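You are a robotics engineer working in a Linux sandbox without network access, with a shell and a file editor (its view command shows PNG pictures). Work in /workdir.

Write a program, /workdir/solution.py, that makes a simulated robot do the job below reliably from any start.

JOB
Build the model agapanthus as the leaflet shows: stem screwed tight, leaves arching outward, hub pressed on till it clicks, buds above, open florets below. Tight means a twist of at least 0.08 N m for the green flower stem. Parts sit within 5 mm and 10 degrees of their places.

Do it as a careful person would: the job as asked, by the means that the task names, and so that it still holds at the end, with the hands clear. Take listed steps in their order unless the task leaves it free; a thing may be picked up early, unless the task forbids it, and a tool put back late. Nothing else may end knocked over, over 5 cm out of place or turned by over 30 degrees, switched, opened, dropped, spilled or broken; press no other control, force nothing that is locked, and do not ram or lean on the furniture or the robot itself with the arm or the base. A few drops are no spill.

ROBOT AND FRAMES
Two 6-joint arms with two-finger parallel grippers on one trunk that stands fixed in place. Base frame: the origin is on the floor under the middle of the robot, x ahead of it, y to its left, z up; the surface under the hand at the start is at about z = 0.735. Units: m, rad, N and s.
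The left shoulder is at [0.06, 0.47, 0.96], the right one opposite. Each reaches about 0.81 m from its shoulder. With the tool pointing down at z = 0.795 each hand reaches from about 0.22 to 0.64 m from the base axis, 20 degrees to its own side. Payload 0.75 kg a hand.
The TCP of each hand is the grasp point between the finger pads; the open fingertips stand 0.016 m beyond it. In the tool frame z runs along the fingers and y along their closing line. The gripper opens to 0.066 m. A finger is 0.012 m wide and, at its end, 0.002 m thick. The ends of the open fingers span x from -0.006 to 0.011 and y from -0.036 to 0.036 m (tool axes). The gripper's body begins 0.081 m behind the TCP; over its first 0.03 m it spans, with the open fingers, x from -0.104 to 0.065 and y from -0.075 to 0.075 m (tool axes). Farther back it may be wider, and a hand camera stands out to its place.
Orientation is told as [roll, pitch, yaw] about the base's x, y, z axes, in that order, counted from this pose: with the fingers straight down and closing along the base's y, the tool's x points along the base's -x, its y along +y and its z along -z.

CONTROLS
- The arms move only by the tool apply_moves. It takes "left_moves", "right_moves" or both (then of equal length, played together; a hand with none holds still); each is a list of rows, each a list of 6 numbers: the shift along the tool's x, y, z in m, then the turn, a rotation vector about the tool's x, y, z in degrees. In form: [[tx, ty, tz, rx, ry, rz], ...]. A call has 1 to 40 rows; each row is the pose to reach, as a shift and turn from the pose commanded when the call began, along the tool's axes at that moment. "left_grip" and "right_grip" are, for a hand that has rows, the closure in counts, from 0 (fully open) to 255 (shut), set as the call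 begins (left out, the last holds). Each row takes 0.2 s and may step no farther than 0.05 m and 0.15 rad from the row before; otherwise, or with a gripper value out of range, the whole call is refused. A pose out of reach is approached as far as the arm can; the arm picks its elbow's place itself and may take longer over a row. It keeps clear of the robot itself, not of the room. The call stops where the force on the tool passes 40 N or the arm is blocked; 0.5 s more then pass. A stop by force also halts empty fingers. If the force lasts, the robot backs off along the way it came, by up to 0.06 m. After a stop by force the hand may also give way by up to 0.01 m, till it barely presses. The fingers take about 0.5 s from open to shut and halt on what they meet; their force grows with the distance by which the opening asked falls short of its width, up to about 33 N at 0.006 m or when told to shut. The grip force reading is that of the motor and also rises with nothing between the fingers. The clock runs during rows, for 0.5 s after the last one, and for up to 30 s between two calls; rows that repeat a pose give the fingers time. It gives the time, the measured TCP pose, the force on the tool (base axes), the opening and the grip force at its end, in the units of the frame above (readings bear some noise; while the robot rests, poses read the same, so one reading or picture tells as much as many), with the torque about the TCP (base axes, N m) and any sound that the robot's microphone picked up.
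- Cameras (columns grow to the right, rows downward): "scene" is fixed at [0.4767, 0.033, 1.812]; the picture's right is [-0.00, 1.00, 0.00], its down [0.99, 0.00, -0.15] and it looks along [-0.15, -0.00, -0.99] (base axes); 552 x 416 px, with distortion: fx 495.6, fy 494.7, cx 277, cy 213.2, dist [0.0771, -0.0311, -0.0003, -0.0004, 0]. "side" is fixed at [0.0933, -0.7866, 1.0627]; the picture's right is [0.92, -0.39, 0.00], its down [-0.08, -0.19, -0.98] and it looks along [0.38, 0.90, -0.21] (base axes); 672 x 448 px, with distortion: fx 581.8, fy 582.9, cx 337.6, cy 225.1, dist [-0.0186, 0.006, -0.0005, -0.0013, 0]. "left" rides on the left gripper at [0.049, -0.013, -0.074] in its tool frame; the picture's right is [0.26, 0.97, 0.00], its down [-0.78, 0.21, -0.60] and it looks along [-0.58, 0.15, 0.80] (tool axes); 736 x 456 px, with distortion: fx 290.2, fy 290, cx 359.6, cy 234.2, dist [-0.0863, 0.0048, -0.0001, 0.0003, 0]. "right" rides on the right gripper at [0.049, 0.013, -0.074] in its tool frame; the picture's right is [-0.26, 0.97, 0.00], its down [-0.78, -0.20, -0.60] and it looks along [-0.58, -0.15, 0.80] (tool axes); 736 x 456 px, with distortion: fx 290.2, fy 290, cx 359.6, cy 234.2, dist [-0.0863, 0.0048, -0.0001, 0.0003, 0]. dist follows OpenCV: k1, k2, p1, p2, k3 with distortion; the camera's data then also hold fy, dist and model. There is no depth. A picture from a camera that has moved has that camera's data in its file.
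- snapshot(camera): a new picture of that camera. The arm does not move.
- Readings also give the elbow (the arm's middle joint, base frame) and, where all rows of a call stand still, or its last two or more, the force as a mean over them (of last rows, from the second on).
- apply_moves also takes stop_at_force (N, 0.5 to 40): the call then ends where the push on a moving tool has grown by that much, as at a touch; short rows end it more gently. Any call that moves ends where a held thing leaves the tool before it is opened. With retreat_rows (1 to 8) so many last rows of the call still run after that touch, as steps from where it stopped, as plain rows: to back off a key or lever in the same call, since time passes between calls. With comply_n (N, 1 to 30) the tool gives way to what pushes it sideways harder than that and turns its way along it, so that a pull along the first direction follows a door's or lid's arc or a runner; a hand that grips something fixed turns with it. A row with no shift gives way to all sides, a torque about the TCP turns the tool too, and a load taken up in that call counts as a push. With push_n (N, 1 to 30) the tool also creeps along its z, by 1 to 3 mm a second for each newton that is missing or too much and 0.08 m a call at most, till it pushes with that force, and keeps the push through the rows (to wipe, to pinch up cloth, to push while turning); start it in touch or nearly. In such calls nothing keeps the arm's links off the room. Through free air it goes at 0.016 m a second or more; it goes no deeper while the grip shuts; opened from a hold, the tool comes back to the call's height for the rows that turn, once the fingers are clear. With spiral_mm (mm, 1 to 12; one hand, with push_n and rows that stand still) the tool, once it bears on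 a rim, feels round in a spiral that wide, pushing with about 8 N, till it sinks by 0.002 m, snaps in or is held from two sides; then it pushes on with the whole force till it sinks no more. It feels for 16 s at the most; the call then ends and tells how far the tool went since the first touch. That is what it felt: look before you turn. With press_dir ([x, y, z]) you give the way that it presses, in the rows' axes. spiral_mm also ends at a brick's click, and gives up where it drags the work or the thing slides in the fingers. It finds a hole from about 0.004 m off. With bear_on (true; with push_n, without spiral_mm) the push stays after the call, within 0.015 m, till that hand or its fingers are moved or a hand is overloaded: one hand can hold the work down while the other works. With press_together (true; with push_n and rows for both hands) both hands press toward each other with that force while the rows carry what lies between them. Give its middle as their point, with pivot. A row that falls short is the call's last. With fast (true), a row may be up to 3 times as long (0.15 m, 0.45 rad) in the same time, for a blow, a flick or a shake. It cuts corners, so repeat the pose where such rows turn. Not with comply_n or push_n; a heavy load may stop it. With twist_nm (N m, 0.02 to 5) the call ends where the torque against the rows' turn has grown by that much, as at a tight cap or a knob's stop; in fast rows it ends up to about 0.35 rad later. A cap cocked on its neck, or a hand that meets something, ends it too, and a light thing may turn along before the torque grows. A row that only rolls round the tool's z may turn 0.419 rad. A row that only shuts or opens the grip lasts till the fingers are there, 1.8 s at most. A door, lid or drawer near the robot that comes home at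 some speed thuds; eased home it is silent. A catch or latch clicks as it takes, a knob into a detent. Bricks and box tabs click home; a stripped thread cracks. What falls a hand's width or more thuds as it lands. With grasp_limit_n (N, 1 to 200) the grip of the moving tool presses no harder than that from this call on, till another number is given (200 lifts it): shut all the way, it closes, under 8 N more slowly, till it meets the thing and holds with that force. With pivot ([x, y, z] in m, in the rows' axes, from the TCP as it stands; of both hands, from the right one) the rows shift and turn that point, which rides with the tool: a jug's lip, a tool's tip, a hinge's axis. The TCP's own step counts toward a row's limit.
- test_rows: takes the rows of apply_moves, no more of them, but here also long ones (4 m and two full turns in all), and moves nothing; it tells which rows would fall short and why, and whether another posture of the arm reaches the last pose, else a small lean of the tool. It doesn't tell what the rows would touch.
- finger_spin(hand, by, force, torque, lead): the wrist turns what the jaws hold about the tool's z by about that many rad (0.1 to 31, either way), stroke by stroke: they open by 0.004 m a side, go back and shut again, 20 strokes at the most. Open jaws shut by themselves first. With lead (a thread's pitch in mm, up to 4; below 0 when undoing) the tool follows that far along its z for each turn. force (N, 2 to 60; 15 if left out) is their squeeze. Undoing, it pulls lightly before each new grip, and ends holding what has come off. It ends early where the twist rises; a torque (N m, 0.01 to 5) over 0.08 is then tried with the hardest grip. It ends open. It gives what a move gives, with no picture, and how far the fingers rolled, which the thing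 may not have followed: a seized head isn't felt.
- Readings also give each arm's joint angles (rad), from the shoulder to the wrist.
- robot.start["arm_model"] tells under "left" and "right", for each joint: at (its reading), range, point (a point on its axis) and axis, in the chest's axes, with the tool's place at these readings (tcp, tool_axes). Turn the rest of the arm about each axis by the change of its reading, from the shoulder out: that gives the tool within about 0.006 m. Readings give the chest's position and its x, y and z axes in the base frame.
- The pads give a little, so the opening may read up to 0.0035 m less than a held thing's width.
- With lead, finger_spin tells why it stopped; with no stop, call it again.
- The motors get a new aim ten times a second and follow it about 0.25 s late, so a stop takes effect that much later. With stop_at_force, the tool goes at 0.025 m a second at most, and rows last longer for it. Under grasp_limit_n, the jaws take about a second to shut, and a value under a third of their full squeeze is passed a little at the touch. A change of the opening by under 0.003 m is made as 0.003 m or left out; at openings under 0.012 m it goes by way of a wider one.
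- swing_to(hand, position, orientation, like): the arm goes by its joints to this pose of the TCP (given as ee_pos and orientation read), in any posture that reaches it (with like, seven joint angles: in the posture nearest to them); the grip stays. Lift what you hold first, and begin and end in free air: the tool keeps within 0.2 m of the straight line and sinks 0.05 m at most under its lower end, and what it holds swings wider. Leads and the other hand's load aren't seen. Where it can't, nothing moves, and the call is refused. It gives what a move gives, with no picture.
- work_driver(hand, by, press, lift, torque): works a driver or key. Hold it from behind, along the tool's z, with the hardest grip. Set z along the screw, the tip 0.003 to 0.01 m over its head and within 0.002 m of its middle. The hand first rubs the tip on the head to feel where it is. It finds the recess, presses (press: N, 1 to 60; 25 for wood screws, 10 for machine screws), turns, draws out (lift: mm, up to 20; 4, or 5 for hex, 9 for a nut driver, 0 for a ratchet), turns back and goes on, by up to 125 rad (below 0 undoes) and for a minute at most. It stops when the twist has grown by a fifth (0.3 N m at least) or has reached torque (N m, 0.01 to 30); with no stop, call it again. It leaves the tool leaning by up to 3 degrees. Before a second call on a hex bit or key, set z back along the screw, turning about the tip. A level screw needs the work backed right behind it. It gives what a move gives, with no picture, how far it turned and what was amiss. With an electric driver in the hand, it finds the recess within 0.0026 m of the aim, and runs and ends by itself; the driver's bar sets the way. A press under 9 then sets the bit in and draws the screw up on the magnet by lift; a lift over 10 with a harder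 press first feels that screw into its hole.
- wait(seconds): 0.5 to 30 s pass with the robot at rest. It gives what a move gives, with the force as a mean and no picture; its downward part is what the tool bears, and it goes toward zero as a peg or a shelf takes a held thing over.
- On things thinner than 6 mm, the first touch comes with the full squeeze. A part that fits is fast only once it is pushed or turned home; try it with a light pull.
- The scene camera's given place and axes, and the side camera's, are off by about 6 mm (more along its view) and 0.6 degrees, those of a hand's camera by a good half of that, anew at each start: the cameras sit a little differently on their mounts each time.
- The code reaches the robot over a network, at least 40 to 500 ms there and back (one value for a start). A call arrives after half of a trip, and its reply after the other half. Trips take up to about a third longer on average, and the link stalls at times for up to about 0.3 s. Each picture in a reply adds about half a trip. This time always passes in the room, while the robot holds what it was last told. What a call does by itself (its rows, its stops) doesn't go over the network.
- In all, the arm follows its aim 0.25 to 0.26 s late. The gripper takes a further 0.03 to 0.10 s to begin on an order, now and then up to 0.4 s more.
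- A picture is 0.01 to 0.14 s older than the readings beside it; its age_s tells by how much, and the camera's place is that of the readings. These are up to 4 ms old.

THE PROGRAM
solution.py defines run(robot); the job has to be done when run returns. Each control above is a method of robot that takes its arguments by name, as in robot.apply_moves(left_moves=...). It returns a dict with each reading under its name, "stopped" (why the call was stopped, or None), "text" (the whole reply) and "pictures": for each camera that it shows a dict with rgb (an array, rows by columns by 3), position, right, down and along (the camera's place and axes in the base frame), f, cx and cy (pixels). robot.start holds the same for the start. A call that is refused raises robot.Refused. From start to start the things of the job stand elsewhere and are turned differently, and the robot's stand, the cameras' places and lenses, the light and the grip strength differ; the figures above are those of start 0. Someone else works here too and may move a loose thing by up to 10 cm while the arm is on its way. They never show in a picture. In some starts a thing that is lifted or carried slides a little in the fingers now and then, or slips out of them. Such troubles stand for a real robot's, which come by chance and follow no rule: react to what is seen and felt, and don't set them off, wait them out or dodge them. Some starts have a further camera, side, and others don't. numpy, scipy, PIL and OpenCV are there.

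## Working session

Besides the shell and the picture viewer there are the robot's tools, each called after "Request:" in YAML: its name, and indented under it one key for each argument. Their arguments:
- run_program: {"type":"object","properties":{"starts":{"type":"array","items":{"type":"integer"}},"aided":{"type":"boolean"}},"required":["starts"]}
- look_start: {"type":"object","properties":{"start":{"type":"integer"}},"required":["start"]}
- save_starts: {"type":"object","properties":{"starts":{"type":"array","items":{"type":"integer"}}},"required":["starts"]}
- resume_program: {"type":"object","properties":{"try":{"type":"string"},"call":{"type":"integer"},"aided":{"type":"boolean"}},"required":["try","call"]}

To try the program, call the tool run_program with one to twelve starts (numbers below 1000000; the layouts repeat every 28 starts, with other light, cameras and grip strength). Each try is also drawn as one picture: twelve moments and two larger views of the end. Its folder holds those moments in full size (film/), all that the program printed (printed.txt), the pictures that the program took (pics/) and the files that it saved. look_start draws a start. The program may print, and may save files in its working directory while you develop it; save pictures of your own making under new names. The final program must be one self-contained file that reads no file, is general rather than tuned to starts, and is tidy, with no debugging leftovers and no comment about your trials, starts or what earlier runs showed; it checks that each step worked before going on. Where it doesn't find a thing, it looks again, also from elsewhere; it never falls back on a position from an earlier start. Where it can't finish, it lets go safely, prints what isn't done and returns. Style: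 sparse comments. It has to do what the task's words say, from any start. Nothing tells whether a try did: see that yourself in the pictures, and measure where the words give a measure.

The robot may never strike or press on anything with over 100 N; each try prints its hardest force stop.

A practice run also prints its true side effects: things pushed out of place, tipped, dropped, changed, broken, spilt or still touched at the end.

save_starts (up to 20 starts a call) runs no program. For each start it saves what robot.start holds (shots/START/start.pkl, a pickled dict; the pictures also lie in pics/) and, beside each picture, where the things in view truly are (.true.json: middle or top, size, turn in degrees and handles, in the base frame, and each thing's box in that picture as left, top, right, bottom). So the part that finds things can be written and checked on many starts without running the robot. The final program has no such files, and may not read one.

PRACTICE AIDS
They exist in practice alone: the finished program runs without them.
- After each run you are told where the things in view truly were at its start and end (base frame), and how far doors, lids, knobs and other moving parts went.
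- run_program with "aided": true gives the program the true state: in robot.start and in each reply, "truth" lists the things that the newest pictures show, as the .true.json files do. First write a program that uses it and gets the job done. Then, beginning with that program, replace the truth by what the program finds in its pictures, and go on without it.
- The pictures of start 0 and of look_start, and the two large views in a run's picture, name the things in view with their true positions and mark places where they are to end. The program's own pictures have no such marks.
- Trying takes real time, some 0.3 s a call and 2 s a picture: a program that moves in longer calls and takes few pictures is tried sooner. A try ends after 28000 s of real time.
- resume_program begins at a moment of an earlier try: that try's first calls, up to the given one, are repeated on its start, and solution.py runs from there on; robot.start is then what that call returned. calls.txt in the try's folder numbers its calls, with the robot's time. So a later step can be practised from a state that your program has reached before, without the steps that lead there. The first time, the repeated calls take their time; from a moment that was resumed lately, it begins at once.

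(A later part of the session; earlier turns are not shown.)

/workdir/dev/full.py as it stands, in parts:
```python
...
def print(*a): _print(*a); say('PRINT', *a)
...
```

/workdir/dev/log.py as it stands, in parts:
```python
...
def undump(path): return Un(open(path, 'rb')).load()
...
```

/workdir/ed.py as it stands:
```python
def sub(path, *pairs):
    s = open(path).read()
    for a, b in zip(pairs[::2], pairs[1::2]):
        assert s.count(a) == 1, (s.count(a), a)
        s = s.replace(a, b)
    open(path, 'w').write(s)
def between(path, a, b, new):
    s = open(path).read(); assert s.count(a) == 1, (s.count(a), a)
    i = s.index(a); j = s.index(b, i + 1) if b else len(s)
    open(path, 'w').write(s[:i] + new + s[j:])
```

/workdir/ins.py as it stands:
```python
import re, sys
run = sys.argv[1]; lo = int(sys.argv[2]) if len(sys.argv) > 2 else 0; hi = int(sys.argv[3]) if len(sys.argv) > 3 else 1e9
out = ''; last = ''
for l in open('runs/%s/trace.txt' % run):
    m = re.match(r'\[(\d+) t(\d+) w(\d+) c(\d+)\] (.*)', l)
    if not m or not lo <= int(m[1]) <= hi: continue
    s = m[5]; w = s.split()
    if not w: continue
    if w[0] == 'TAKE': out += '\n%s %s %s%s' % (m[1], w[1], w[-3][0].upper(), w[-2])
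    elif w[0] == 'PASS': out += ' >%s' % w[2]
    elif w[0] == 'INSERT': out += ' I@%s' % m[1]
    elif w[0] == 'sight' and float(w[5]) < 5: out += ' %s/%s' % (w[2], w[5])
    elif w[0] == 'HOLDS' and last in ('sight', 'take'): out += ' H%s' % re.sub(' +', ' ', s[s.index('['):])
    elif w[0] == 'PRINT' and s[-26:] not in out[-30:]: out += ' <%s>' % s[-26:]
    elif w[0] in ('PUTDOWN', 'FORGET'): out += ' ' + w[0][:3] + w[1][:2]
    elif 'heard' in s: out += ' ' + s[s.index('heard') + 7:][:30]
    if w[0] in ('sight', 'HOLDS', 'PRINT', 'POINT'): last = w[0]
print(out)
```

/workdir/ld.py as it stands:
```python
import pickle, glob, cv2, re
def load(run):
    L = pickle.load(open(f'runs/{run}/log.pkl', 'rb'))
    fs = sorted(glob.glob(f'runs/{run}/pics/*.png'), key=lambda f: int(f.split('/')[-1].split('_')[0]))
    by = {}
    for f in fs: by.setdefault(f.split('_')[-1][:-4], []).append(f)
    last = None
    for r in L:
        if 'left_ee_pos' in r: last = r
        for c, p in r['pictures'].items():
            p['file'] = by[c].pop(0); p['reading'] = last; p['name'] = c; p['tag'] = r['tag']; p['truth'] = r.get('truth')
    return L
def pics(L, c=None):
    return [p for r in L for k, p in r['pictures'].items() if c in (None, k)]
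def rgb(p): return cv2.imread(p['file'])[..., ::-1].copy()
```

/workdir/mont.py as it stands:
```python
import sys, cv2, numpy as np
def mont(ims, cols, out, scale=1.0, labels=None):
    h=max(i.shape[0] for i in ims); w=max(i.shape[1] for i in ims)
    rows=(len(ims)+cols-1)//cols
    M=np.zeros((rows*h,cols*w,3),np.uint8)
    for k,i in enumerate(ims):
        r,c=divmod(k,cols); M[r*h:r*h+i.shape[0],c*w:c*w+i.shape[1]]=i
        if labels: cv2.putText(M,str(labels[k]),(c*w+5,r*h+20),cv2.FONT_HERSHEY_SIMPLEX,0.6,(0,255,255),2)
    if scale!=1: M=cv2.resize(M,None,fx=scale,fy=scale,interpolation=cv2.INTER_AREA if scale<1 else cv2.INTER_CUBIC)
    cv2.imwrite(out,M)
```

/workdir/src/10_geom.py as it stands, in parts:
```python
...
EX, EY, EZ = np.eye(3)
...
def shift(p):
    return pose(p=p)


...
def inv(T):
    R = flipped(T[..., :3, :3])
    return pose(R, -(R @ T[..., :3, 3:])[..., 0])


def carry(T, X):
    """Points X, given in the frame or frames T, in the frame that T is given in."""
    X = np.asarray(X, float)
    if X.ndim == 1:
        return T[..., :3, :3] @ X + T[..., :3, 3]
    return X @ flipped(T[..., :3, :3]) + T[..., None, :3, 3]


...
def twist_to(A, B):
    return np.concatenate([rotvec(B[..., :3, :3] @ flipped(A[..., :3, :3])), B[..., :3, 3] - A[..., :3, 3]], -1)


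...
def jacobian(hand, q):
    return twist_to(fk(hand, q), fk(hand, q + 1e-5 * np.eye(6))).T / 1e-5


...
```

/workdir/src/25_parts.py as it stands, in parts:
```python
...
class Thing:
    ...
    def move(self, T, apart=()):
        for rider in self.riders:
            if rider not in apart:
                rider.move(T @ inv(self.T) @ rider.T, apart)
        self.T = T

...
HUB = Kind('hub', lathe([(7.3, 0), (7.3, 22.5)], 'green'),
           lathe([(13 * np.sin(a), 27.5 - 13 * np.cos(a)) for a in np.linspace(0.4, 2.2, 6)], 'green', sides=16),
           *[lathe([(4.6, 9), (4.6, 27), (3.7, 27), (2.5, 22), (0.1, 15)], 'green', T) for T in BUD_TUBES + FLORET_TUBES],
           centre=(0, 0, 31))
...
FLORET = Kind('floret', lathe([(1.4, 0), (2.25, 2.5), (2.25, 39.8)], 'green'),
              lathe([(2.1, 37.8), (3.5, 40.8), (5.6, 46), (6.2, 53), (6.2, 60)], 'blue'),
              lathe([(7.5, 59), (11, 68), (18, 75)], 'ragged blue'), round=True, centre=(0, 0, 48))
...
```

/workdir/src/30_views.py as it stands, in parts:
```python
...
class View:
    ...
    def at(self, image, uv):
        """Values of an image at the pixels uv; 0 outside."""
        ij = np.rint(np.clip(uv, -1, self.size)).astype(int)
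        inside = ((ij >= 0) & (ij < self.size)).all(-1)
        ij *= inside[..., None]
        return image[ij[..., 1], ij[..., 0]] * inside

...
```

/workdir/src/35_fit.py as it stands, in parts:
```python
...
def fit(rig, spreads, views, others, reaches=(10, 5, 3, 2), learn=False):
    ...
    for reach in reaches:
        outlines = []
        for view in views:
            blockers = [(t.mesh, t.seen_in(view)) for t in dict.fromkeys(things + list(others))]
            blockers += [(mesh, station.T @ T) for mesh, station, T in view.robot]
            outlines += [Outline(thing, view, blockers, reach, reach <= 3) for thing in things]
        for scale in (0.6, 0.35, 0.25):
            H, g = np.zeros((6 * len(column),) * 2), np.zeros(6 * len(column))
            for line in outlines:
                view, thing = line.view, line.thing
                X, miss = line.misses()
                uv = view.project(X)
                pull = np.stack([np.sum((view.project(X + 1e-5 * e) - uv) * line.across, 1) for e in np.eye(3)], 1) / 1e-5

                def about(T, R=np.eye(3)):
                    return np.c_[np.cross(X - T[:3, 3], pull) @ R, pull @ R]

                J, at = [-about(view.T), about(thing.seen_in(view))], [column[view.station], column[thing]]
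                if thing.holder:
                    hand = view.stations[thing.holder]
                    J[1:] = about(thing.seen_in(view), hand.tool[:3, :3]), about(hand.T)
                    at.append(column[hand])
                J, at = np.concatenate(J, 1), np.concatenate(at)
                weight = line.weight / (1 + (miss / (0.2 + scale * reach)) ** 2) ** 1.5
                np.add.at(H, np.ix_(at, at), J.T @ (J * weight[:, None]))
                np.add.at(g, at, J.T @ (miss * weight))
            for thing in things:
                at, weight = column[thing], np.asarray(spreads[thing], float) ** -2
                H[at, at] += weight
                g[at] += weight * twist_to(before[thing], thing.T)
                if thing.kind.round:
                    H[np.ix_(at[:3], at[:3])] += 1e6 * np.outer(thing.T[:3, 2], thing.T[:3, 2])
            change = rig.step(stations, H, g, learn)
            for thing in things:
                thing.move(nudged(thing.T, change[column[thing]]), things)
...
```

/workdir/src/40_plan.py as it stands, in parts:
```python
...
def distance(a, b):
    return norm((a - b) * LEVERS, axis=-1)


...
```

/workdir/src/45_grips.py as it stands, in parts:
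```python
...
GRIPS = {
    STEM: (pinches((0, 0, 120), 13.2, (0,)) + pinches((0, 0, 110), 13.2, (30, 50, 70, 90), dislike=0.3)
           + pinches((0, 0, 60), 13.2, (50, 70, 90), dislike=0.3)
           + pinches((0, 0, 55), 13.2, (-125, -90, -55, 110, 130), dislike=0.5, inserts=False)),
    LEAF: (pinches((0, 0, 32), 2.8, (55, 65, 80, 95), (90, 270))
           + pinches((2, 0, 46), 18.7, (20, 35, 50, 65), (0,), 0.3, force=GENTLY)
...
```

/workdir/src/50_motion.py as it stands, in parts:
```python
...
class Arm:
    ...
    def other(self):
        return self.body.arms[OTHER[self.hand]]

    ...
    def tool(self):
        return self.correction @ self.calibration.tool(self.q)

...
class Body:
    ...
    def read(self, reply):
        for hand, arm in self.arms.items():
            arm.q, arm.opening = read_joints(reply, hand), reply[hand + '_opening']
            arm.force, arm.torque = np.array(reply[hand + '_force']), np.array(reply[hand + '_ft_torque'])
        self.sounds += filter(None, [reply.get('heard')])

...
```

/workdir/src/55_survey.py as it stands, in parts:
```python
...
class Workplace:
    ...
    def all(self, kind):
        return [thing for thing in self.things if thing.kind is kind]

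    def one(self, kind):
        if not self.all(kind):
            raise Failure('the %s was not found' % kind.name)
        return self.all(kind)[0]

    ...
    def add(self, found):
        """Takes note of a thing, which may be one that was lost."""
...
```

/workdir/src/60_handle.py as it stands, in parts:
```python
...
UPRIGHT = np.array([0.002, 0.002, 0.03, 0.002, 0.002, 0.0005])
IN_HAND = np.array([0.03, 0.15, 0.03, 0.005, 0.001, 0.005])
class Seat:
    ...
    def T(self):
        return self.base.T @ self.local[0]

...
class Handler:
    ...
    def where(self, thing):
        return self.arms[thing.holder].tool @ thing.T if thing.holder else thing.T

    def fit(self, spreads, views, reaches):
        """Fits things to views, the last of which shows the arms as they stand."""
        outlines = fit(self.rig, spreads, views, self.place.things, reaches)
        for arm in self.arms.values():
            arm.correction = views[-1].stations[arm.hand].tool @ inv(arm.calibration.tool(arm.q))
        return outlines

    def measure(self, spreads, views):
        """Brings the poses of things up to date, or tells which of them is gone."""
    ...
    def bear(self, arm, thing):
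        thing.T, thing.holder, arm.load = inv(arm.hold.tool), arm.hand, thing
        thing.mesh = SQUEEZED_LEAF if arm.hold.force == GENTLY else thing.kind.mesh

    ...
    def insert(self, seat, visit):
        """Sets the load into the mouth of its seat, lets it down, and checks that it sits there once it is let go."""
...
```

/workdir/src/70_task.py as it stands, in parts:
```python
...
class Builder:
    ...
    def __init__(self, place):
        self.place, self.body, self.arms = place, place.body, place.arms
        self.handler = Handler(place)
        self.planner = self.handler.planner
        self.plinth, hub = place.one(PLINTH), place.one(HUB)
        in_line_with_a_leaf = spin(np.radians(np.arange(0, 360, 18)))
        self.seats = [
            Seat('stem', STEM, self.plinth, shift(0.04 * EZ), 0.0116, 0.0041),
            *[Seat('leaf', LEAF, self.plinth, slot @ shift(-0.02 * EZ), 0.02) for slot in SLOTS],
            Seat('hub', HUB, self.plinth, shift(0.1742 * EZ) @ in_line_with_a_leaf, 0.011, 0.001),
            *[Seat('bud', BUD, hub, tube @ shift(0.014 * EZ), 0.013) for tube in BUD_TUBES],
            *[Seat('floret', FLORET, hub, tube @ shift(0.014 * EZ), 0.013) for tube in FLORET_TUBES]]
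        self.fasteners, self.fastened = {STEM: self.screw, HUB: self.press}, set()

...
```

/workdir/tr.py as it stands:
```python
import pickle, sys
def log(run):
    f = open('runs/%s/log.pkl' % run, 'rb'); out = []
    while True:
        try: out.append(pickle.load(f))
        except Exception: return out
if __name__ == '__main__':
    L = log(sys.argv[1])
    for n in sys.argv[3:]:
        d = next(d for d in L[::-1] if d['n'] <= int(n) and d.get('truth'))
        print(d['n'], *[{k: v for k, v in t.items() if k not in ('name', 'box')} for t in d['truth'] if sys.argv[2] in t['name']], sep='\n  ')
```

```bash
cd /workdir && python ins.py 030_start4 | grep -v "^[0-9]* leaf" | cut -c1-380;  python ins.py 030_start4 | grep "^[0-9]* leaf" | cut -c1-110 | head -40
```

```text
78 stem R0 I@88 0.6/-4.3 0.1/-7.5 H[0.1 4. 0.2]
3881 hub R5 I@3895 1.1/-2.5 0.6/-6.9 0.6/-9.5 H[0.6 1.4 0.4]  'snap'} <can be brought to its seat>
4053 bud L7 I@4068 1.2/4.0 0.2/-3.6 0.7/-6.0 0.7/-8.6 0.5/-11.2 0.7/-12.3 H[ 0.7 -0.3 6.1]
4106 bud L8 I@4120 0.6/-4.8 0.1/-12.0 0.6/-13.3 H[ 0.8 -0.2 6.3]
4150 bud L6 I@4162 0.5/-2.2 0.1/-2.9 1.0/-6.2 1.2/-9.4 0.8/-11.4 0.3/-12.1 0.2/-12.8 H[ 0.6 -0.4 5.6]
4206 bud L8 I@4220 1.8/4.9 0.8/-7.6 0.8/-13.5 H[ 0.4 -0.6 6.3]
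4249 bud L5 I@4262 1.5/-1.8 1.2/-2.8 1.4/-4.3 1.2/-9.4 0.7/-12.3 H[0.7 0.2 5.6]
4299 bud L7 I@4312 1.6/-2.4 0.7/-3.0 0.8/-7.9 0.7/-13.5 H[ 0.6 -0.3 6.7] FORbu <can be brought to its seat>
4460 floret L5 I@4475 0.9/-3.3 0.4/-7.1 0.6/-12.0 0.6/-13.9 H[ 0.6 -0.9 5.6]
4504 floret L9 >4 >9 PUTle FORfl <be got into a fitting hold>
4580 floret L17 >0 I@4614 0.8/-3.5 1.0/-8.6 1.0/-13.0 H[ 0.8 -0.4 6.1]
4640 floret L5 I@4656 0.8/-3.2 0.3/-7.6 0.1/-11.4 0.8/-13.7 H[ 0.7 -0.6 5.4] <can be brought to its seat> FORbu <can be brought to its seat>
4799 bud L6 I@4815 1.3/-3.0 0.6/-5.6 0.8/-11.0 0.7/-12.6 H[ 0.5 -0.4 6.2] <can be brought to its seat> <leaf, leaf, floret, floret>
197 leaf R14 I@209 1.9/1.6 2.0/1.9 1.8/1.7 1.2/-5.1 1.0/-9.8 1.0/-14.5 0.9/-14.5 0.7/-14.5 H[0.9 4.6 2.7] <he 
274 leaf R27 I@286 0.4/-2.6 0.8/-6.5 0.5/-12.3 0.9/-13.5 0.8/-14.4 0.9/-13.4 H[0.4 5.6 3.8] <he leaf does not 
323 leaf R27 I@332 0.5/-4.4 0.7/-10.1 0.5/-12.7 0.8/-13.2 1.0/-12.5 H[0.4 5.7 3.9] <he leaf does not sit right
366 leaf R27 I@374 1.0/-2.7 0.6/-8.5 0.6/-12.9 0.3/-13.3 0.8/-13.6 H[0.5 5.7 3.8] <he leaf does not sit right>
406 leaf R27 I@414 0.7/-1.5 0.6/-4.3 0.7/-9.3 0.4/-12.4 1.0/-12.5 0.8/-13.5 1.1/-12.4 H[0.4 5.7 3.8] <he leaf 
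455 leaf R27 I@463 0.8/-2.8 0.6/-7.9 0.5/-12.1 0.8/-13.3 1.0/-13.4 1.0/-13.9 H[0.4 5.6 3.7] <he leaf does not 
499 leaf R27 I@507 1.0/0.2 0.5/-2.4 0.7/-4.2 0.4/-10.1 0.8/-11.9 0.6/-13.3 1.1/-13.1 1.1/-13.4 H[0.9 5.9 6.4] 
551 leaf R14 I@560 0.5/-3.5 0.5/-8.2 2.0/-14.5 0.4/-15.0 0.4/-14.6 H[0.4 4.7 2.8] <he leaf does not sit right>
596 leaf L0 I@610 2.1/1.8 1.2/4.0 2.5/1.6 3.1/1.6 2.2/4.7 2.7/1.7 < does not go into its seat> I@677 2.2/4.2 2
755 leaf L9 I@769 < is not where it should be> PUTle FORle
801 leaf R20 I@814 1.4/-4.6 1.4/-10.6 0.9/-15.5 0.6/-15.4 0.5/-15.4 H[0.4 5.1 3. ] <he leaf does not sit right
849 leaf L9 I@861 1.0/-4.3 1.0/-10.6 1.0/-14.1 1.1/-13.9 2.7/-9.1 H[0.4 5.5 3.3] <he leaf does not sit right>
898 leaf L9 I@906 0.8/-2.8 0.7/-6.9 0.6/-11.0 0.6/-13.9 1.4/-13.3 0.3/-14.0 H[0.7 5.4 2.3] <he leaf does not s
945 leaf L9 I@953 0.5/-4.6 0.6/-9.8 0.8/-13.9 0.8/-14.0 0.5/-14.3 H[1. 5. 1.7] <he leaf does not sit right>
990 leaf L9 I@998 0.5/-3.5 0.7/-8.4 0.8/-12.8 0.3/-14.4 0.7/-14.3 1.3/-15.4 0.7/-16.0 0.9/-14.9 H[0.6 4.5 2.2]
1034 leaf R14 I@1047 1.0/-5.0 0.3/-10.2 0.9/-15.1 0.2/-15.4 0.2/-15.1 H[2.3 2.8 1.9]
1083 leaf L9 I@1095 0.6/-4.6 1.0/-10.2 0.9/-14.3 4.5/-14.3 4.7/-13.9 H[1. 4. 1.6] <he leaf does not sit right>
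1128 leaf L9 I@1137 < is not where it should be> PUTle FORle
1170 leaf R9 I@1179 0.4/-4.9 0.1/-10.3 0.6/-14.0 2.4/-9.2 H[0.4 5.6 3.4] <he leaf does not sit right>
1215 leaf L9 I@1227 3.8/-4.3 0.8/-2.9 0.5/-8.3 0.4/-13.3 0.3/-14.3 4.1/-14.8 1.9/-16.9 1.9/-20.5 H[0.7 4.3 1.8
1292 leaf L9 I@1301 1.4/-3.2 0.5/-10.2 1.2/-13.8 1.3/-18.2 1.5/-16.7 1.4/-17.4 H[0.6 5.5 3.1] <he leaf does no
1339 leaf L9 I@1347 1.1/-5.1 0.4/-10.5 1.1/-13.7 1.2/-14.2 2.1/-15.9 1.8/-16.0 6.4/-18.4 1.2/-15.9 H[0.9 6.7 4
1385 leaf L9 I@1394 < is not where it should be> PUTle FORle
1423 leaf R14 <se is now the measured one> FORle
1458 leaf R14 I@1468 1.4/-5.0 0.2/-10.5 0.7/-15.3 1.0/-15.6 1.0/-15.6 H[0.3 5.3 3.5] <he leaf does not sit rig
1507 leaf R27 I@1517 1.2/0.2 1.0/-1.4 0.6/-1.7 0.7/-3.2 0.7/-5.9 0.9/-5.5 1.0/-5.8 H[0.8 7.2 4.8] <he leaf doe
1568 leaf R27 I@1578 1.1/0.3 0.8/-1.5 0.8/-3.2 1.0/-5.4 0.9/-5.5 1.0/-5.6 H[1. 9.4 5.4] <he leaf does not sit 
1613 leaf R27 I@1621 0.7/0.2 1.1/-2.8 0.8/-6.0 0.9/-5.9 0.9/-5.8 H[0.6 6.3 4.9] <he leaf does not sit right>
1654 leaf R14 I@1668 0.1/-5.3 0.5/-10.8 0.6/-14.7 1.0/-14.6 1.3/-14.9 H[0.5 5.2 3.3] <he leaf does not sit rig
1700 leaf R27 I@1710 0.6/0.6 0.6/-1.0 1.1/-6.2 0.6/-6.1 0.8/-5.9 H[0.4 6.3 4.9] <he leaf does not sit right>
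1740 leaf R14 I@1752 3.4/1.9 1.5/-3.1 0.9/-9.8 0.8/-14.9 1.4/-14.7 1.1/-14.5 H[0.2 5.3 3.4] <he leaf does not 
1808 leaf R27 I@1818 0.3/0.2 0.5/-0.8 1.1/-5.2 0.7/-7.5 0.2/-6.3 0.5/-6.5 H[0.8 6.3 6.2] <he leaf does not sit
1848 leaf L0 I@1861 2.9/1.1 0.5/-1.4 0.7/-4.4 1.5/-12.1 1.0/-13.2 1.0/-13.5 1.0/-14.0 0.9/-13.8 H[0.2 5.8 3.8]
1921 leaf L9 I@1934 0.8/-5.2 0.9/-10.7 0.7/-14.3 1.3/-14.3 1.4/-15.4 1.2/-17.4 0.5/-18.4 1.4/-18.6 0.7/-15.4 H
1982 leaf L9 I@1993 1.1/-5.4 1.2/-10.0 1.2/-14.2 2.8/-11.0 0.9/-14.0 H[0.6 3.9 2.2] <he leaf does not sit righ
2031 leaf L9 I@2039 2.1/1.7 1.3/3.8 0.6/-3.9 1.8/-7.5 1.3/-13.4 1.2/-13.9 1.5/-14.2 9.9/-6.9 < is not where it
2111 leaf L9 I@2125 0.8/-4.7 0.9/-10.8 0.6/-15.2 0.3/-14.2 0.8/-13.3 H[0.7 4.4 2.2] <he leaf does not sit righ
2161 leaf L9 I@2173 1.1/-4.7 1.2/-12.1 1.0/-14.2 3.0/-17.5 0.8/-16.9 2.2/-15.0 H[0.7 4.4 2.2] <he leaf does no
2212 leaf L9 I@2224 1.9/-4.7 0.3/-13.5 1.5/-14.3 2.1/-12.0 H[0.7 4.8 2.2] <he leaf does not sit right>
2259 leaf L9 I@2270 1.3/-6.5 0.9/-13.5 1.1/-14.5 1.2/-16.7 2.5/-17.1 2.9/-18.5 1.3/-14.6 H[0.6 5.9 3.6] <he le
```

```bash
cd /workdir && awk -F'[[ ]' '$2>=2875 && $2<=2912' runs/030_start1/trace.txt | cut -c1-175 | sed 's/ w[0-9]* c[0-9]*//; s/  */ /g'
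```

```text
[2875 t3936] measure [0.92] floret [53.8 0.9 19.3] z[-0.99 -0.01 -0.14] yaw 94 in left
[2875 t3936] INSERT floret left 1.3
[2877 t3947] travel right [ 1.11 0.15 2.47 -2.54 0.85 -2.06]
[2879 t3948] measure [0.8] hub [ 413. -124.1 909.6] z[0. 0.01 1. ] yaw 69
[2881 t3960] travel left [0.92 0.96 1.48 2.57 1.6 2.88]
[2883 t3960] measure [0.77 0.83] floret [53.8 0.8 20. ] z[-0.99 -0.01 -0.17] yaw 94 in left hub [ 413. -124.1 909.7] z[0. 0.01 1. ] yaw 69
[2883 t3960] sight aside 2.0 over mouth 15.4 turn 1.8
[2884 t3962] drive 4 [ 2.4 -0.5 -1.4] [-2.7 4. 2.4] 0.0111 
[2885 t3962] drive 2 [-0.8 -0.2 -3.3] [ 1.8 -0.7 -0.5] 0.0111 
[2886 t3964] drive 2 [ 0.3 0.1 -1.8] [-0.3 -0.1 -0.5] 0.0111 
[2887 t3964] drive 1 [-1. -1.2 0.9] [-1. 1.8 0.5] 0.0111 
[2889 t3964] measure [0.87 0.8 ] floret [53.6 0.8 20.3] z[-0.99 -0.01 -0.17] yaw 94 in left hub [ 413. -124.2 909.9] z[0. 0. 1.] yaw 69
[2889 t3964] sight aside 3.9 over mouth 9.4 turn 0.5
[2890 t3966] drive 4 [-0.6 -0.4 0.2] [-3.4 3.6 2.7] 0.0107 
[2891 t3967] drive 1 [ 0.9 0.4 -0. ] [ 1.7 -1.9 -0.9] 0.0107 
[2892 t3968] drive 1 [-1.1 -0.5 -0.2] [ 2.4 -2.3 -2.2] 0.0107 
[2893 t3969] drive 1 [-0.2 0.2 -0.2] [ 0.2 1.4 -0.8] 0.0107 
[2894 t3970] drive 4 [-1.4 -0.3 1.7] [-3.4 4.3 1.6] 0.0107 
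[2896 t3970] measure [0.8 0.84] floret [53.7 0.8 20.2] z[-0.99 -0.01 -0.16] yaw 94 in left hub [ 414.2 -124.2 909.9] z[0. 0. 1.] yaw 69
[2896 t3970] sight aside 4.1 over mouth 0.4 turn 0.1
[2897 t3972] drive 3 [-0.1 -0.9 -0.5] [ 3.3 -4.6 -2.7] 0.0107 
[2899 t3972] measure [0.82 0.81] floret [53.8 0.8 20.1] z[-0.99 -0.01 -0.17] yaw 94 in left hub [ 413.5 -124.2 909.8] z[0. 0. 1.] yaw 69
[2899 t3972] sight aside 6.1 over mouth 7.7 turn 0.4
[2900 t3974] drive 3 [-0.3 -0.9 -1.8] [ 2.1 -2.7 -0.6] 0.0107 
[2901 t3975] drive 1 [-0.5 -0.3 -0.7] [-1.5 0.6 -0.1] 0.0107 
[2902 t3976] drive 1 [-0.5 -0.3 -0.6] [ 0.4 -0.1 -0.5] 0.0107 
[2903 t3976] drive 1 [ 0.1 -0.1 -0.1] [-1.2 1.7 -0.2] 0.0107 
[2905 t3976] measure [0.78 0.81] floret [53.8 0.8 20.1] z[-0.99 -0.01 -0.17] yaw 94 in left hub [ 413.1 -124.1 909.8] z[0. 0. 1.] yaw 69
[2905 t3976] sight aside 2.0 over mouth 8.3 turn 0.3
[2906 t3978] drive 3 [ 0. -0.4 1.8] [-3.5 3.7 2.3] 0.0107 
[2907 t3979] drive 1 [-0. -0.1 -0.4] [ 1.6 -2.4 -1.6] 0.0107 
[2908 t3980] drive 3 [-0.6 0.1 1.7] [-4. 4.9 2.1] 0.0107 
[2910 t3980] measure [0.8 0.83] floret [53.7 0.7 19.8] z[-0.99 -0.01 -0.16] yaw 94 in left hub [ 414. -124.3 909.8] z[0. 0. 1.] yaw 69
[2910 t3980] sight aside 3.5 over mouth 0.5 turn 0.2
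[2911 t3982] drive 3 [-0.3 0.4 -0.2] [ 2.3 -4.2 -4.2] 0.0111 
```

```bash
cd /workdir && sed -n 1,30p off.py | cut -c1-200; sed -n 1,110p src/30_views.py; ls runs/030_start1/pics | head -12
```

```text
import glob, pickle, os, time
for f in sorted(glob.glob('src/*.py')): exec(compile(open(f).read(), f, 'exec'))
from ld import load, pics, rgb as _rgb
from mont import mont
np.set_printoptions(precision=4, suppress=True, linewidth=200)
NOM = {'left': pose(rot([-0.54388, -0.41898, 1.26332]), [0.049, -0.013, -0.074]), 'right': pose(rot([-0.44805, -0.58337, 1.75938]), [0.049, 0.013, -0.074])}
def mkviews(run):
    L = load(run); rig = Rig(NOM); V = []; fixed = {}; cache = {}
    for p in pics(L):
        r = p['reading']; st = {}
        for h in HANDS:
            if (id(r), h) not in cache: cache[id(r), h] = Station((0.001, 0.0003), calibration=rig.arms[h], q=read_joints(r, h))
            st[h] = cache[id(r), h]
        if p['name'] not in HANDS: st[p['name']] = fixed.setdefault(p['name'], Station((0.012, 0.008), given_pose(p)))
        v = View(dict(p, rgb=_rgb(p)), p['name'], st, {h: r[h + '_opening'] for h in HANDS}); v.tag = p['tag']; v.file = p['file']; v.truth = p['truth']
        V.append(v)
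    return L, rig, V
def ortho(v, T, xr, yr, res=0.0005):
    g = grid(np.arange(*yr, res), np.arange(*xr, res)); X = carry(T, np.c_[g[:, 1], g[:, 0], 0 * g[:, 0]])
    uv = v.project(X).reshape(len(np.arange(*yr, res)), -1, 2).astype(np.float32)
    return cv2.remap(v.rgb, uv, None, cv2.INTER_CUBIC)[..., ::-1], cv2.remap(v.free, uv, None, cv2.INTER_NEAREST)
def calviews(run):
    L,rig,V=mkviews(run)
    HV=[v for v in V if v.name in HANDS]
    rig.mean,rig.certainty,dev,pts=pickle.load(open(f'runs/{run}/cal.pkl','rb'))
    for h,e in zip(HANDS,rig.mean.reshape(2,18)):
        rig.arms[h].set(e.copy())
        m=np.percentile([cv2.cvtColor(v.rgb,cv2.COLOR_RGB2GRAY) for v in HV if v.name==h],75,axis=0)
        for v in HV:
            if v.name==h: v.free=cv2.erode((m>75).astype(np.uint8),np.ones((5,5)))


# ------------------------------------------------- pictures and calibration

class Station:
    """Where a camera stood: its expected pose and the small deviation that pictures have shown."""

    def __init__(self, spread, expected=None, calibration=None, q=None):
        self.spread = np.repeat(spread, 3)
        self.expected, self.calibration, self.q = expected, calibration, q
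        self.deviation = np.zeros(6)
        self.refresh()

    def refresh(self):
        if self.calibration is not None:
            self.expected = self.calibration.camera(self.q)
        self.T = nudged(self.expected, self.deviation)

    @property
    def tool(self):
        return self.T @ inv(self.calibration.mount)


def ramp(x, low, high):
    return np.clip((x - low) / (high - low), 0, 1)


def tint(rgb, name):
    """How well colours fit a kind of material, from 0 to 1."""
    r, g, b = (rgb[..., k].astype(np.float32) for k in range(3))
    if name == 'green':
        return ramp((2 * g - r - b) / (g + 12), 0.14, 0.36) * ramp((g - b) / (g + 12), 0.05, 0.2)
    if name in ('blue', 'purple'):
        depth = ramp((g + 1) / (b + 2), *((0.42, 0.52) if name == 'blue' else (0.62, 0.5)))
        return ramp((b - g) / (b + 12), 0.1, 0.24) * ramp((b - r) / (b + 12), 0.06, 0.2) * depth
    if name == 'wood':
        return ramp((r - b) / (r + 12), 0.22, 0.36) * ramp((r - g) / (r + 12), 0.0, 0.08)
    if name == 'edge':
        return np.tanh(8 * np.hypot(*np.gradient(np.log(r + g + b + 30))))
    high, low = np.maximum(np.maximum(r, g), b), np.minimum(np.minimum(r, g), b)
    grey = ramp((high - low) / (high + 25), 0.36, 0.24)
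    return grey * ramp(high, 110, 60) if name == 'black' else grey


class View:
    def __init__(self, picture, name, stations, openings):
        self.name, self.stations, self.openings = name, stations, openings
        self.station = stations[name]
        self.rgb = np.ascontiguousarray(picture['rgb'], np.uint8)
        self.focal = np.array([picture['f'], picture.get('fy', picture['f'])], float)
        self.centre = np.array([picture['cx'], picture['cy']], float)
        self.dist = np.array(picture.get('dist', np.zeros(5)), float)
        self.size = np.array(self.rgb.shape[1::-1])
        self.limit = 1.03 * norm(self.normalised(grid((0, 1), (0, 1)) * self.size), axis=1).max()
        self.maps = {}

    @property
    def T(self):
        return self.station.T

    def refresh(self):
        """Follows a change of the calibration."""
        for station in self.stations.values():
            station.refresh()
        for cached in ('robot', 'free'):
            vars(self).pop(cached, None)

    def normalised(self, uv):
        K = np.array([[self.focal[0], 0, self.centre[0]], [0, self.focal[1], self.centre[1]], [0, 0, 1]])
        uv = np.asarray(uv, float).reshape(-1, 1, 2)
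        return cv2.undistortPointsIter(uv, K, self.dist, None, None, (3, 30, 1e-6))[:, 0]

    def rays(self, uv):
        xy = self.normalised(uv)
        return unit(np.c_[xy, np.ones(len(xy))]) @ self.T[:3, :3].T

    def pixels(self, local):
        xy = local[..., :2] / np.maximum(local[..., 2:], 1e-3)
        r2 = np.minimum((xy * xy).sum(-1, keepdims=True), self.limit ** 2)
        k1, k2, p1, p2, k3 = self.dist
        slant = np.array([p2, p1])
        gain = 1 + r2 * (k1 + r2 * (k2 + r2 * k3)) + 2 * np.clip(xy, -2, 2) @ slant[:, None]
        return (xy * gain + r2 * slant) * self.focal + self.centre

    def project(self, X):
        return self.pixels((X - self.T[:3, 3]) @ self.T[:3, :3])

    def map(self, name):
        if name not in self.maps:
            self.maps[name] = (255 * tint(cv2.GaussianBlur(self.rgb, (3, 3), 0.6), name)).astype(np.uint8)
        return self.maps[name]

    def at(self, image, uv):
        """Values of an image at the pixels uv; 0 outside."""
        ij = np.rint(np.clip(uv, -1, self.size)).astype(int)
        inside = ((ij >= 0) & (ij < self.size)).all(-1)
        ij *= inside[..., None]
        return image[ij[..., 1], ij[..., 0]] * inside

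    def shade(self, clouds, margin=2):
        """A mask of the pixels that the convex hulls of the clouds of points cover."""
        mask = np.zeros(self.rgb.shape[:2], np.uint8)
        for cloud in clouds:
            local = carry(inv(self.T), cloud)
            uv = np.clip(self.pixels(local[local[:, 2] > 0.004]), -5000, 5000)
            if len(uv) > 2:
                cv2.fillConvexPoly(mask, cv2.convexHull(np.rint(uv).astype(np.int32)), 1)
        return cv2.dilate(mask, np.ones((2 * margin + 1,) * 2))

    @cached_property
000_left.json
000_left.png
000_right.json
000_right.png
000_scene.json
000_scene.png
000_side.json
000_side.png
010_left.json
010_left.png
013_left.json
013_left.png
```

```bash
cd /workdir && sed -n 30,60p off.py | cut -c1-160 | grep -n "def \|exec" ; cat > rp.py <<'E'
from off import *
import json, sys
from tr import log
class Fake:
    class Refused(Exception): pass
    def __init__(s, run): s.run = run; s.L = {d['n']: d for d in log(run)}; s.n = 0
    def pic(s, n, cam):
        base = 'runs/%s/pics/%03d_%s' % (s.run, n, cam); p = json.load(open(base + '.json')); p['rgb'] = cv2.imread(base + '.png')[..., ::-1].copy(); return p
    def snapshot(s, camera): s.n += 1; return {'pictures': {camera: s.pic(s.n, camera)}}
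    def look(s, body, last):
        """views of the run of snapshots that ends at call `last`"""
        n = last
        while s.L[n]['call'] == 'snapshot': n -= 1
        body.robot = s; body.read(s.L[n]); cams = []
        for k in range(last, n, -1):
            if s.L[k]['args']['camera'] in cams: break
            cams.insert(0, s.L[k]['args']['camera'])
        s.n = last - len(cams); return body.look(*cams)
def ck(run, n):
    f = max((f for f in glob.glob('runs/%s/d/*.pkl' % run) if 'hunt' not in f and int(f[:-4].split('_')[-1]) <= n), key=lambda f: int(f[:-4].split('_')[-1]))
    b = undump(f); b.planner.__init__(b.place); return b
def tagged(run, tag, lo, hi):
    return [n for l in open('runs/%s/trace.txt' % run) if l[0] == '[' and ('] ' + tag) in l and lo <= (n := int(l[1:].split()[0])) <= hi]
E
cat > t23.py <<'E'
from rp import *
run, lo, hi, hand, gi = sys.argv[1], int(sys.argv[2]), int(sys.argv[3]), sys.argv[4], int(sys.argv[5])
b = ck(run, lo); F = Fake(run); h = b.handler; arm = b.arms[hand]; hub = b.place.one(HUB)
t = arm.load or next(t for t in b.place.all(FLORET) if t not in b.plinth.stack)
if not arm.load: arm.hold = GRIPS[FLORET][gi]; h.bear(arm, t)
T0 = hub.T; qp = None
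for n in tagged(run, 'sight', lo, hi):
    V = F.look(b.body, n); hub.move(T0)
    for v in V: v.station.spread = v.station.spread * 4
    o = h.fit({t: IN_HAND, hub: UPRIGHT * 0.01, b.plinth: UPRIGHT * 0.01}, V, (10, 5, 3, 2, 2))
    tip = carry(arm.tool, t.T[:3, 3]); tipr = carry(arm.calibration.tool(arm.q), t.T[:3, 3])
    dq = np.linalg.solve(jacobian(hand, arm.q + arm.calibration.zeros), twist_to(arm.calibration.tool(arm.q), arm.tool))
    print(n, ((tip - tipr) * 1e3).round(1), (dq * 1e3).round(0), 'moved', ((arm.q - (arm.q if qp is None else qp)) * 1e3).round(0), arm.force); qp = arm.q
E
python t23.py 030_start1 2875 2990 left 5
```

```text
6:def mosaic(V,T,xr,yr,res,near=8,gridstep=0.01):
14:def ticks(im,xr,yr,res,gs):
18:def calls(run):
23:exec(compile(open('dev/log.py').read(), 'dev/log.py', 'exec'))
24:def state(p): return undump('runs/' + p + '.pkl')Traceback (most recent call last):
  File "/workdir/t23.py", line 8, in <module>
    V = F.look(b.body, n); hub.move(T0)
  File "/workdir/rp.py", line 18, in look
    s.n = last - len(cams); return body.look(*cams)
                                   ~~~~~~~~~^^^^^^^
  File "src/50_motion.py", line 193, in look
    pictures = {name: self.call('snapshot', camera=name)['pictures'][name] for name in cameras}
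                      ~~~~~~~~~^^^^^^^^^^^^^^^^^^^^^^^^^
  File "src/50_motion.py", line 185, in call
    reply = getattr(self.robot, control)(**arguments)
  File "/workdir/rp.py", line 9, in snapshot
    def snapshot(s, camera): s.n += 1; return {'pictures': {camera: s.pic(s.n, camera)}}
                                                                    ~~~~~^^^^^^^^^^^^^
  File "/workdir/rp.py", line 8, in pic
    base = 'runs/%s/pics/%03d_%s' % (s.run, n, cam); p = json.load(open(base + '.json')); p['rgb'] = cv2.imread(base + '.png')[..., ::-1].copy(); return p
                                                                   ~~~~^^^^^^^^^^^^^^^^
FileNotFoundError: [Errno 2] No such file or directory: 'runs/030_start1/pics/2882_left.json'
```

```bash
cd /workdir && ls runs/030_start1/pics/*.png | wc -l; ls -t runs/030_start1/pics | head -4; ls runs/030_start1/pics/*.png | sed 's/.*\///' | sort -n | sed -n 5,14p | tr '\n' ' '; python -c "
from tr import log
L=log('030_start1'); S=[d['n'] for d in L if d['call']=='snapshot']; print(len(S), S[:10])"; cat runs/030_start1/pics/010_left.json | tr -d ' \n' | cut -c1-400; ls runs/030_start1
```

```text
1271
000_left.json
000_left.png
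000_right.json
000_right.png
010_left.png 013_left.png 015_left.png 018_left.png 020_left.png 023_left.png 025_left.png 028_left.png 030_left.png 033_left.png 1267 [8, 10, 12, 14, 16, 18, 20, 22, 24, 26]
{"position":[0.4359,0.3064,1.1259],"right":[-0.7716,-0.2892,-0.5665],"down":[-0.1058,0.9366,-0.334],"along":[0.6272,-0.1977,-0.7533],"f":290.2,"cx":359.6,"cy":234.2,"fy":290.0,"dist":[-0.0863,0.0048,-0.0001,0.0003,0],"model":"radial","age_s":0.084}
calls.txt
d
f
film
film.png
log.pkl
pics
printed.txt
solution.py
trace.txt
```

```bash
cd /workdir && cat > e_.py <<'E'
from ed import *
sub('rp.py', "s.n = 0\n", "s.n = 0; S = [n for n, d in s.L.items() if d['call'] == 'snapshot']; P = sorted((f for f in glob.glob('runs/%s/pics/*.png' % run) if '/000_' not in f), key=lambda f: int(f.split('/')[-1].split('_')[0])); s.files = dict(zip(S[::-1], P[::-1]))\n",
"base = 'runs/%s/pics/%03d_%s' % (s.run, n, cam);", "base = s.files[n][:-4]; assert base.endswith(cam);")
E
python e_.py; python t23.py 030_start1 2875 2990 left 5
```

```text
2883 [ 1.3  1.3 -1. ] [-3.  2.  0. -1.  3.  1.] moved [0. 0. 0. 0. 0. 0.] [ 0.8 -1.4 -1.1]
2889 [ 1.   1.7 -1.8] [-3.  3.  3. -2.  6. -1.] moved [ 13.   6. -13.  29. -29.  -3.] [-1.   1.8  0.5]
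2896 [-1.6  0.6 -1.4] [ 1. -0.  6.  0.  5. -3.] moved [-14.  25. -53. -30. -26.  27.] [-3.4  4.3  1.6]
2899 [ 0.8  1.9 -1.9] [-3.  2.  4. -2.  6. -1.] moved [  7. -23.  35.   3.  10. -14.] [ 3.3 -4.6 -2.7]
2905 [ 0.9  1.4 -1.5] [-3.  2.  2. -1.  4. -0.] moved [-4. -2. 14.  2. 13. -0.] [-1.2  1.7 -0.2]
2910 [-1.3  1.  -1.3] [ 0. -0.  7. -0.  6. -3.] moved [ -5.  29. -56.  -7. -17.  14.] [-4.   4.9  2.1]
2913 [ 0.8  1.4 -1.4] [-3.  2.  2. -1.  4. -0.] moved [  6. -27.  42.   2.  13. -13.] [ 2.3 -4.2 -4.2]
2916 [-0.6  1.4 -2.4] [-1.  3.  5. -2.  7. -3.] moved [-5.  0. 10. -7.  9.  7.] [ 0.7 -2.   0.8]
2922 [-1.4  0.6 -1.2] [ 1. -0.  6.  0.  4. -3.] moved [ -4.  34. -69.  -4. -19.  20.] [-4.8  5.4  2.4]
2925 [ 0.   0.9 -1.1] [-1.  1.  3. -1.  4. -2.] moved [  4. -27.  41.   1.  12. -12.] [ 3.3 -4.8 -3.3]
2930 [ 0.8  1.  -0.8] [-2.  1.  1. -1.  3.  0.] moved [ -1.   2.  13.   3.  14. -18.] [-1.8  1.5  0. ]
2941 [-1.4  0.4 -0.8] [ 1. -1.  5. -0.  4. -2.] moved [ -3.  33. -59.  -4. -17.  14.] [-4.1  7.4  2.6]
2948 [ 1.   1.4 -1.3] [-3.  2.  1. -2.  4.  1.] moved [  6. -52.  94.   5.  38. -24.] [ 0.2  0.4 -1.5]
2951 [ 0.4  1.8 -2.2] [-3.  3.  4. -2.  7. -2.] moved [  1.  18. -32.   4. -27.   7.] [-1.9  3.5  2.4]
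2960 [-1.5  0.6 -1.2] [ 1. -1.  7.  0.  4. -3.] moved [ -4.  35. -62.  -3. -12.  19.] [-4.4  6.4  3.7]
2963 [-0.3  1.4 -2. ] [-1.  2.  5. -2.  7. -3.] moved [  7. -25.  45.   5.  10. -12.] [ 3.3 -3.5 -3. ]
2969 [ 1.1  1.4 -1.4] [-3.  3.  1. -1.  4.  0.] moved [-6. -2.  2. -7. 13.  6.] [-0.4  0.8 -0.5]
2978 [-1.2 -0.1 -0.5] [ 1. -1.  3. -0.  1. -1.] moved [ -7.  41. -65.  -7. -13.  17.] [-2.8  3.2  2.5]
2981 [ 1.   1.4 -1.1] [-3.  2.  2. -1.  4.  0.] moved [  6. -28.  48.   1.  17. -17.] [ 2.9 -3.7 -3.4]
2985 [ 1.1  1.2 -1.1] [-3.  2.  0. -1.  3.  1.] moved [-1. -2.  3.  0.  7. -0.] [-1.5  1.7  0.4]
```

```bash
cd /workdir && cat > e_.py <<'E'
from ed import *
sub('t23.py', "print(n, ((tip - tipr) * 1e3).round(1), (dq * 1e3).round(0), 'moved', ((arm.q - (arm.q if qp is None else qp)) * 1e3).round(0), arm.force)", "print(n, ((tip - tipr) * 1e3).round(1), ((carry(arm.other.correction, tip) - tip) * 1e3).round(1), (carry(inv(hub.T), tip) * 1e3).round(1))")
E
python e_.py; python t23.py 030_start1 2875 2925 left 5; cat fits.py; python fits.py 030_start1 2889,2896,2905,2910
```

```text
2883 [ 1.3  1.3 -1. ] [-0.5 -0.2  0.1] [11.9 33.9 49.1]
2889 [ 1.   1.7 -1.8] [-0.5 -0.2  0. ] [ 7.  30.1 46.2]
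2896 [-1.6  0.6 -1.4] [-0.7  0.1  0.1] [ 3.7 23.4 42. ]
2899 [ 0.8  1.9 -1.9] [-0.6 -0.1  0.1] [ 4.9 28.4 46.8]
2905 [ 0.9  1.4 -1.5] [-0.5 -0.1  0.1] [ 8.5 29.  45. ]
2910 [-1.3  1.  -1.3] [-0.7  0.1  0.2] [ 4.5 23.1 42.2]
2913 [ 0.8  1.4 -1.4] [-0.5 -0.1  0.2] [ 6.6 28.6 47.3]
2916 [-0.6  1.4 -2.4] [-0.5 -0.1  0.2] [ 8.1 31.3 44. ]
2922 [-1.4  0.6 -1.2] [-0.7  0.1  0.3] [ 3.8 22.7 43.2]
2925 [ 0.   0.9 -1.1] [-0.5 -0.1  0.2] [ 5.8 28.2 48.4]
import sys, glob, cv2, numpy as np
from mont import mont
fs = sorted(glob.glob('runs/%s*/f/*.jpg' % sys.argv[1]) if '_' not in sys.argv[1] else glob.glob('runs/%s/f/*.jpg' % sys.argv[1]))
fs = eval('fs[%s]' % sys.argv[2]) if ':' in sys.argv[2] else [f for f in fs if int(f.split('/')[-1][:4]) in eval('[%s]' % sys.argv[2])]
ims, labels = [], []
for f in fs:
    im = cv2.imread(f)
    for k in range(im.shape[1] // 480): ims.append(im[:, 480 * k:480 * k + 480]); labels.append(f.split('/')[-1][:4])
mont(ims, min(len(ims), 4), 'v/a.png', 1 if len(ims) < 4 else 0.75, labels)
```

View /workdir/v/a.png

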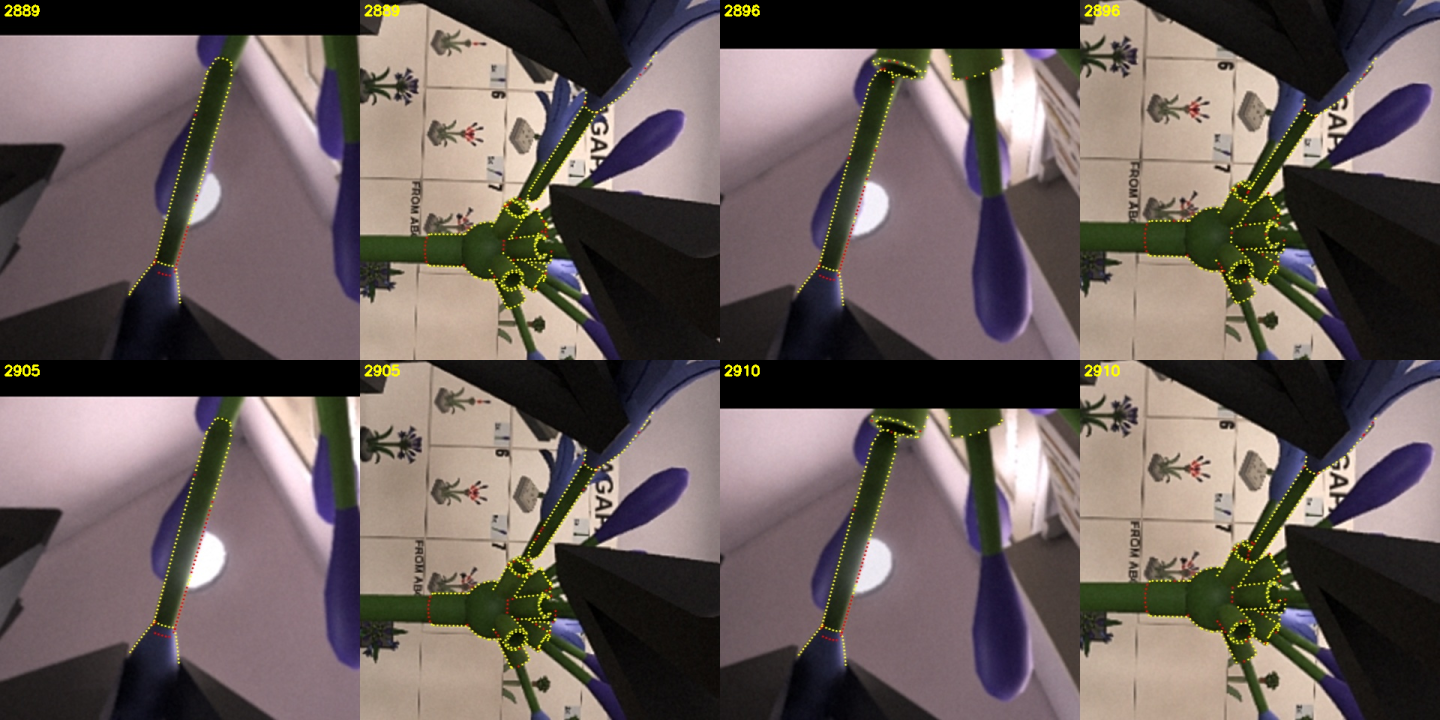

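```bash
cd /workdir && cat > t24.py <<'E'
from rp import *
run, lo, hi, hand, gi = sys.argv[1], int(sys.argv[2]), int(sys.argv[3]), sys.argv[4], int(sys.argv[5])
b = ck(run, lo); F = Fake(run); h = b.handler; arm = b.arms[hand]
name = max((f for f in os.listdir('runs/%s/d' % run) if f[:3] in ('flo', 'lea', 'bud') and int(f[:-4].split('_')[1]) <= lo), key=lambda f: int(f[:-4].split('_')[1]))
seat = b.seats[int(name.split('_')[0].lstrip('floretabud'))]
t = arm.load or next(t for t in b.place.all(seat.kind) if t not in b.plinth.stack)
if not arm.load: arm.hold = GRIPS[seat.kind][gi]; h.bear(arm, t)
seat.base.move(shift((b.plinth.T[:3, 3] - seat.base.T[:3, 3]) * [1, 1, 0]) @ seat.base.T)
for n in tagged(run, 'sight', lo, hi):
    V = F.look(b.body, n); h.measure({t: IN_HAND, seat.base: UPRIGHT}, V)
    print(n, (seat.base.T[:3, 3] * 1e3).round(1), (t.T[:3, 3] * 1e3).round(1), ((inv(seat.T) @ h.where(t))[:3, 3] * 1e3).round(1))
E
python t24.py 030_start1 2875 2916 left 5; python t24.py 030_start1 813 850 left 10
cat > e_.py <<'E'
from ed import *
sub('src/35_fit.py', '''                J, at = np.concatenate(J, 1), np.concatenate(at)
                weight = line.weight / (1 + (miss / (0.2 + scale * reach)) ** 2) ** 1.5
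                np.add.at(H, np.ix_(at, at), J.T @ (J * weight[:, None]))
                np.add.at(g, at, J.T @ (miss * weight))
''', '''                J, at = np.column_stack(J + [miss]), np.concatenate(at)
                weight = line.weight / (1 + (miss / (0.2 + scale * reach)) ** 2) ** 1.5
                # An outline's thickness and size are too unsure to tell its distance.
                slack = np.c_[0.3 * line.rim, 0.02 * pull @ (X.mean(0) - view.T[:3, 3])]
                shared = J.T * weight @ slack
                sums = J.T * weight @ J - shared @ np.linalg.solve(slack.T * weight @ slack + np.eye(2), shared.T)
                np.add.at(H, np.ix_(at, at), sums[:-1, :-1])
                np.add.at(g, at, sums[:-1, -1])
''', "            for line in outlines:\n                view, thing", "            for line in (line for line in outlines if len(line.X)):\n                view, thing")
sub('src/70_task.py', "slot @ shift(-0.02 * EZ), 0.02)", "slot @ shift(-0.0146 * EZ), 0.0146)")
E
python e_.py; echo; python t24.py 030_start1 2875 2916 left 5; python t24.py 030_start1 813 850 left 10
```

```text
2883 [ 413.1 -124.2  909.7] [53.9  0.7 20. ] [-1.9  0.3 28.4]
2889 [ 413.  -124.2  909.8] [53.8  0.8 20.2] [-1.9  3.3 22.3]
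2896 [ 414.2 -124.1  909.9] [53.7  0.8 20.1] [-1.9  3.6 13.4]
2899 [ 413.5 -124.2  909.8] [53.8  0.8 20.1] [-3.4  5.  20.7]
2905 [ 413.1 -124.2  909.8] [53.9  0.8 20.1] [-1.1  1.6 21.3]
2910 [ 413.9 -124.3  909.8] [53.9  0.7 19.7] [-2.2  2.7 13.3]
2913 [ 413.1 -124.2  909.8] [53.9  0.8 19.6] [-3.5  3.2 21.4]
2916 [ 413.2 -124.2  909.8] [53.9  0.7 19.3] [ 0.3  1.5 22. ]
817 [ 416.2 -124.2  735.1] [50.6  0.2 48.2] [-1.9  1.  35.2]
820 [ 416.1 -124.4  734.9] [48.9  0.8 48.7] [-2.5  1.3 30.5]
831 [ 416.1 -124.3  734.9] [46.7  0.7 46.9] [-0.4  2.1 18. ]
834 [ 416.1 -124.1  735.2] [46.6  1.3 48.2] [-1.4  1.8 25.4]
837 [ 416.  -123.9  735. ] [46.7  1.  48.2] [-1.7  0.7 27.8]
848 [ 416.1 -124.   734.9] [46.1  0.2 47.6] [-1.5  1.6 22. ]

2883 [ 413.3 -124.   909.6] [54.2  0.7 19.6] [-1.8  0.5 28.3]
2889 [ 413.3 -124.   909.6] [54.3  0.6 19.7] [-1.8  3.6 22.3]
2896 [ 414.2 -124.   909.6] [54.1  0.8 19.7] [-2.   3.5 13.1]
2899 [ 414.  -124.   909.5] [54.1  0.7 19.6] [-3.3  5.3 20.9]
2905 [ 413.8 -124.1  909.5] [54.4  0.7 19.7] [-0.9  2.  21.6]
2910 [ 413.9 -124.1  909.5] [54.4  0.6 19.3] [-2.2  2.6 12.9]
2913 [ 413.6 -124.2  909.4] [54.8  0.7 19.2] [-3.4  3.3 21.5]
2916 [ 413.5 -124.2  909.3] [55.2  0.7 18.8] [ 0.2  1.2 21.7]
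817 [ 416.  -123.9  735.2] [50.5  0.1 47.5] [-2.   0.9 35.3]
820 [ 415.7 -123.9  735.3] [48.8  0.3 46.9] [-1.9  1.5 31.1]Traceback (most recent call last):
  File "/workdir/t24.py", line 10, in <module>
    V = F.look(b.body, n); h.measure({t: IN_HAND, seat.base: UPRIGHT}, V)
                           ~~~~~~~~~^^^^^^^^^^^^^^^^^^^^^^^^^^^^^^^^^^^^^
  File "src/60_handle.py", line 75, in measure
    raise Lost(doubtful[-1])
off.Lost: the leaf is not where it should be
```

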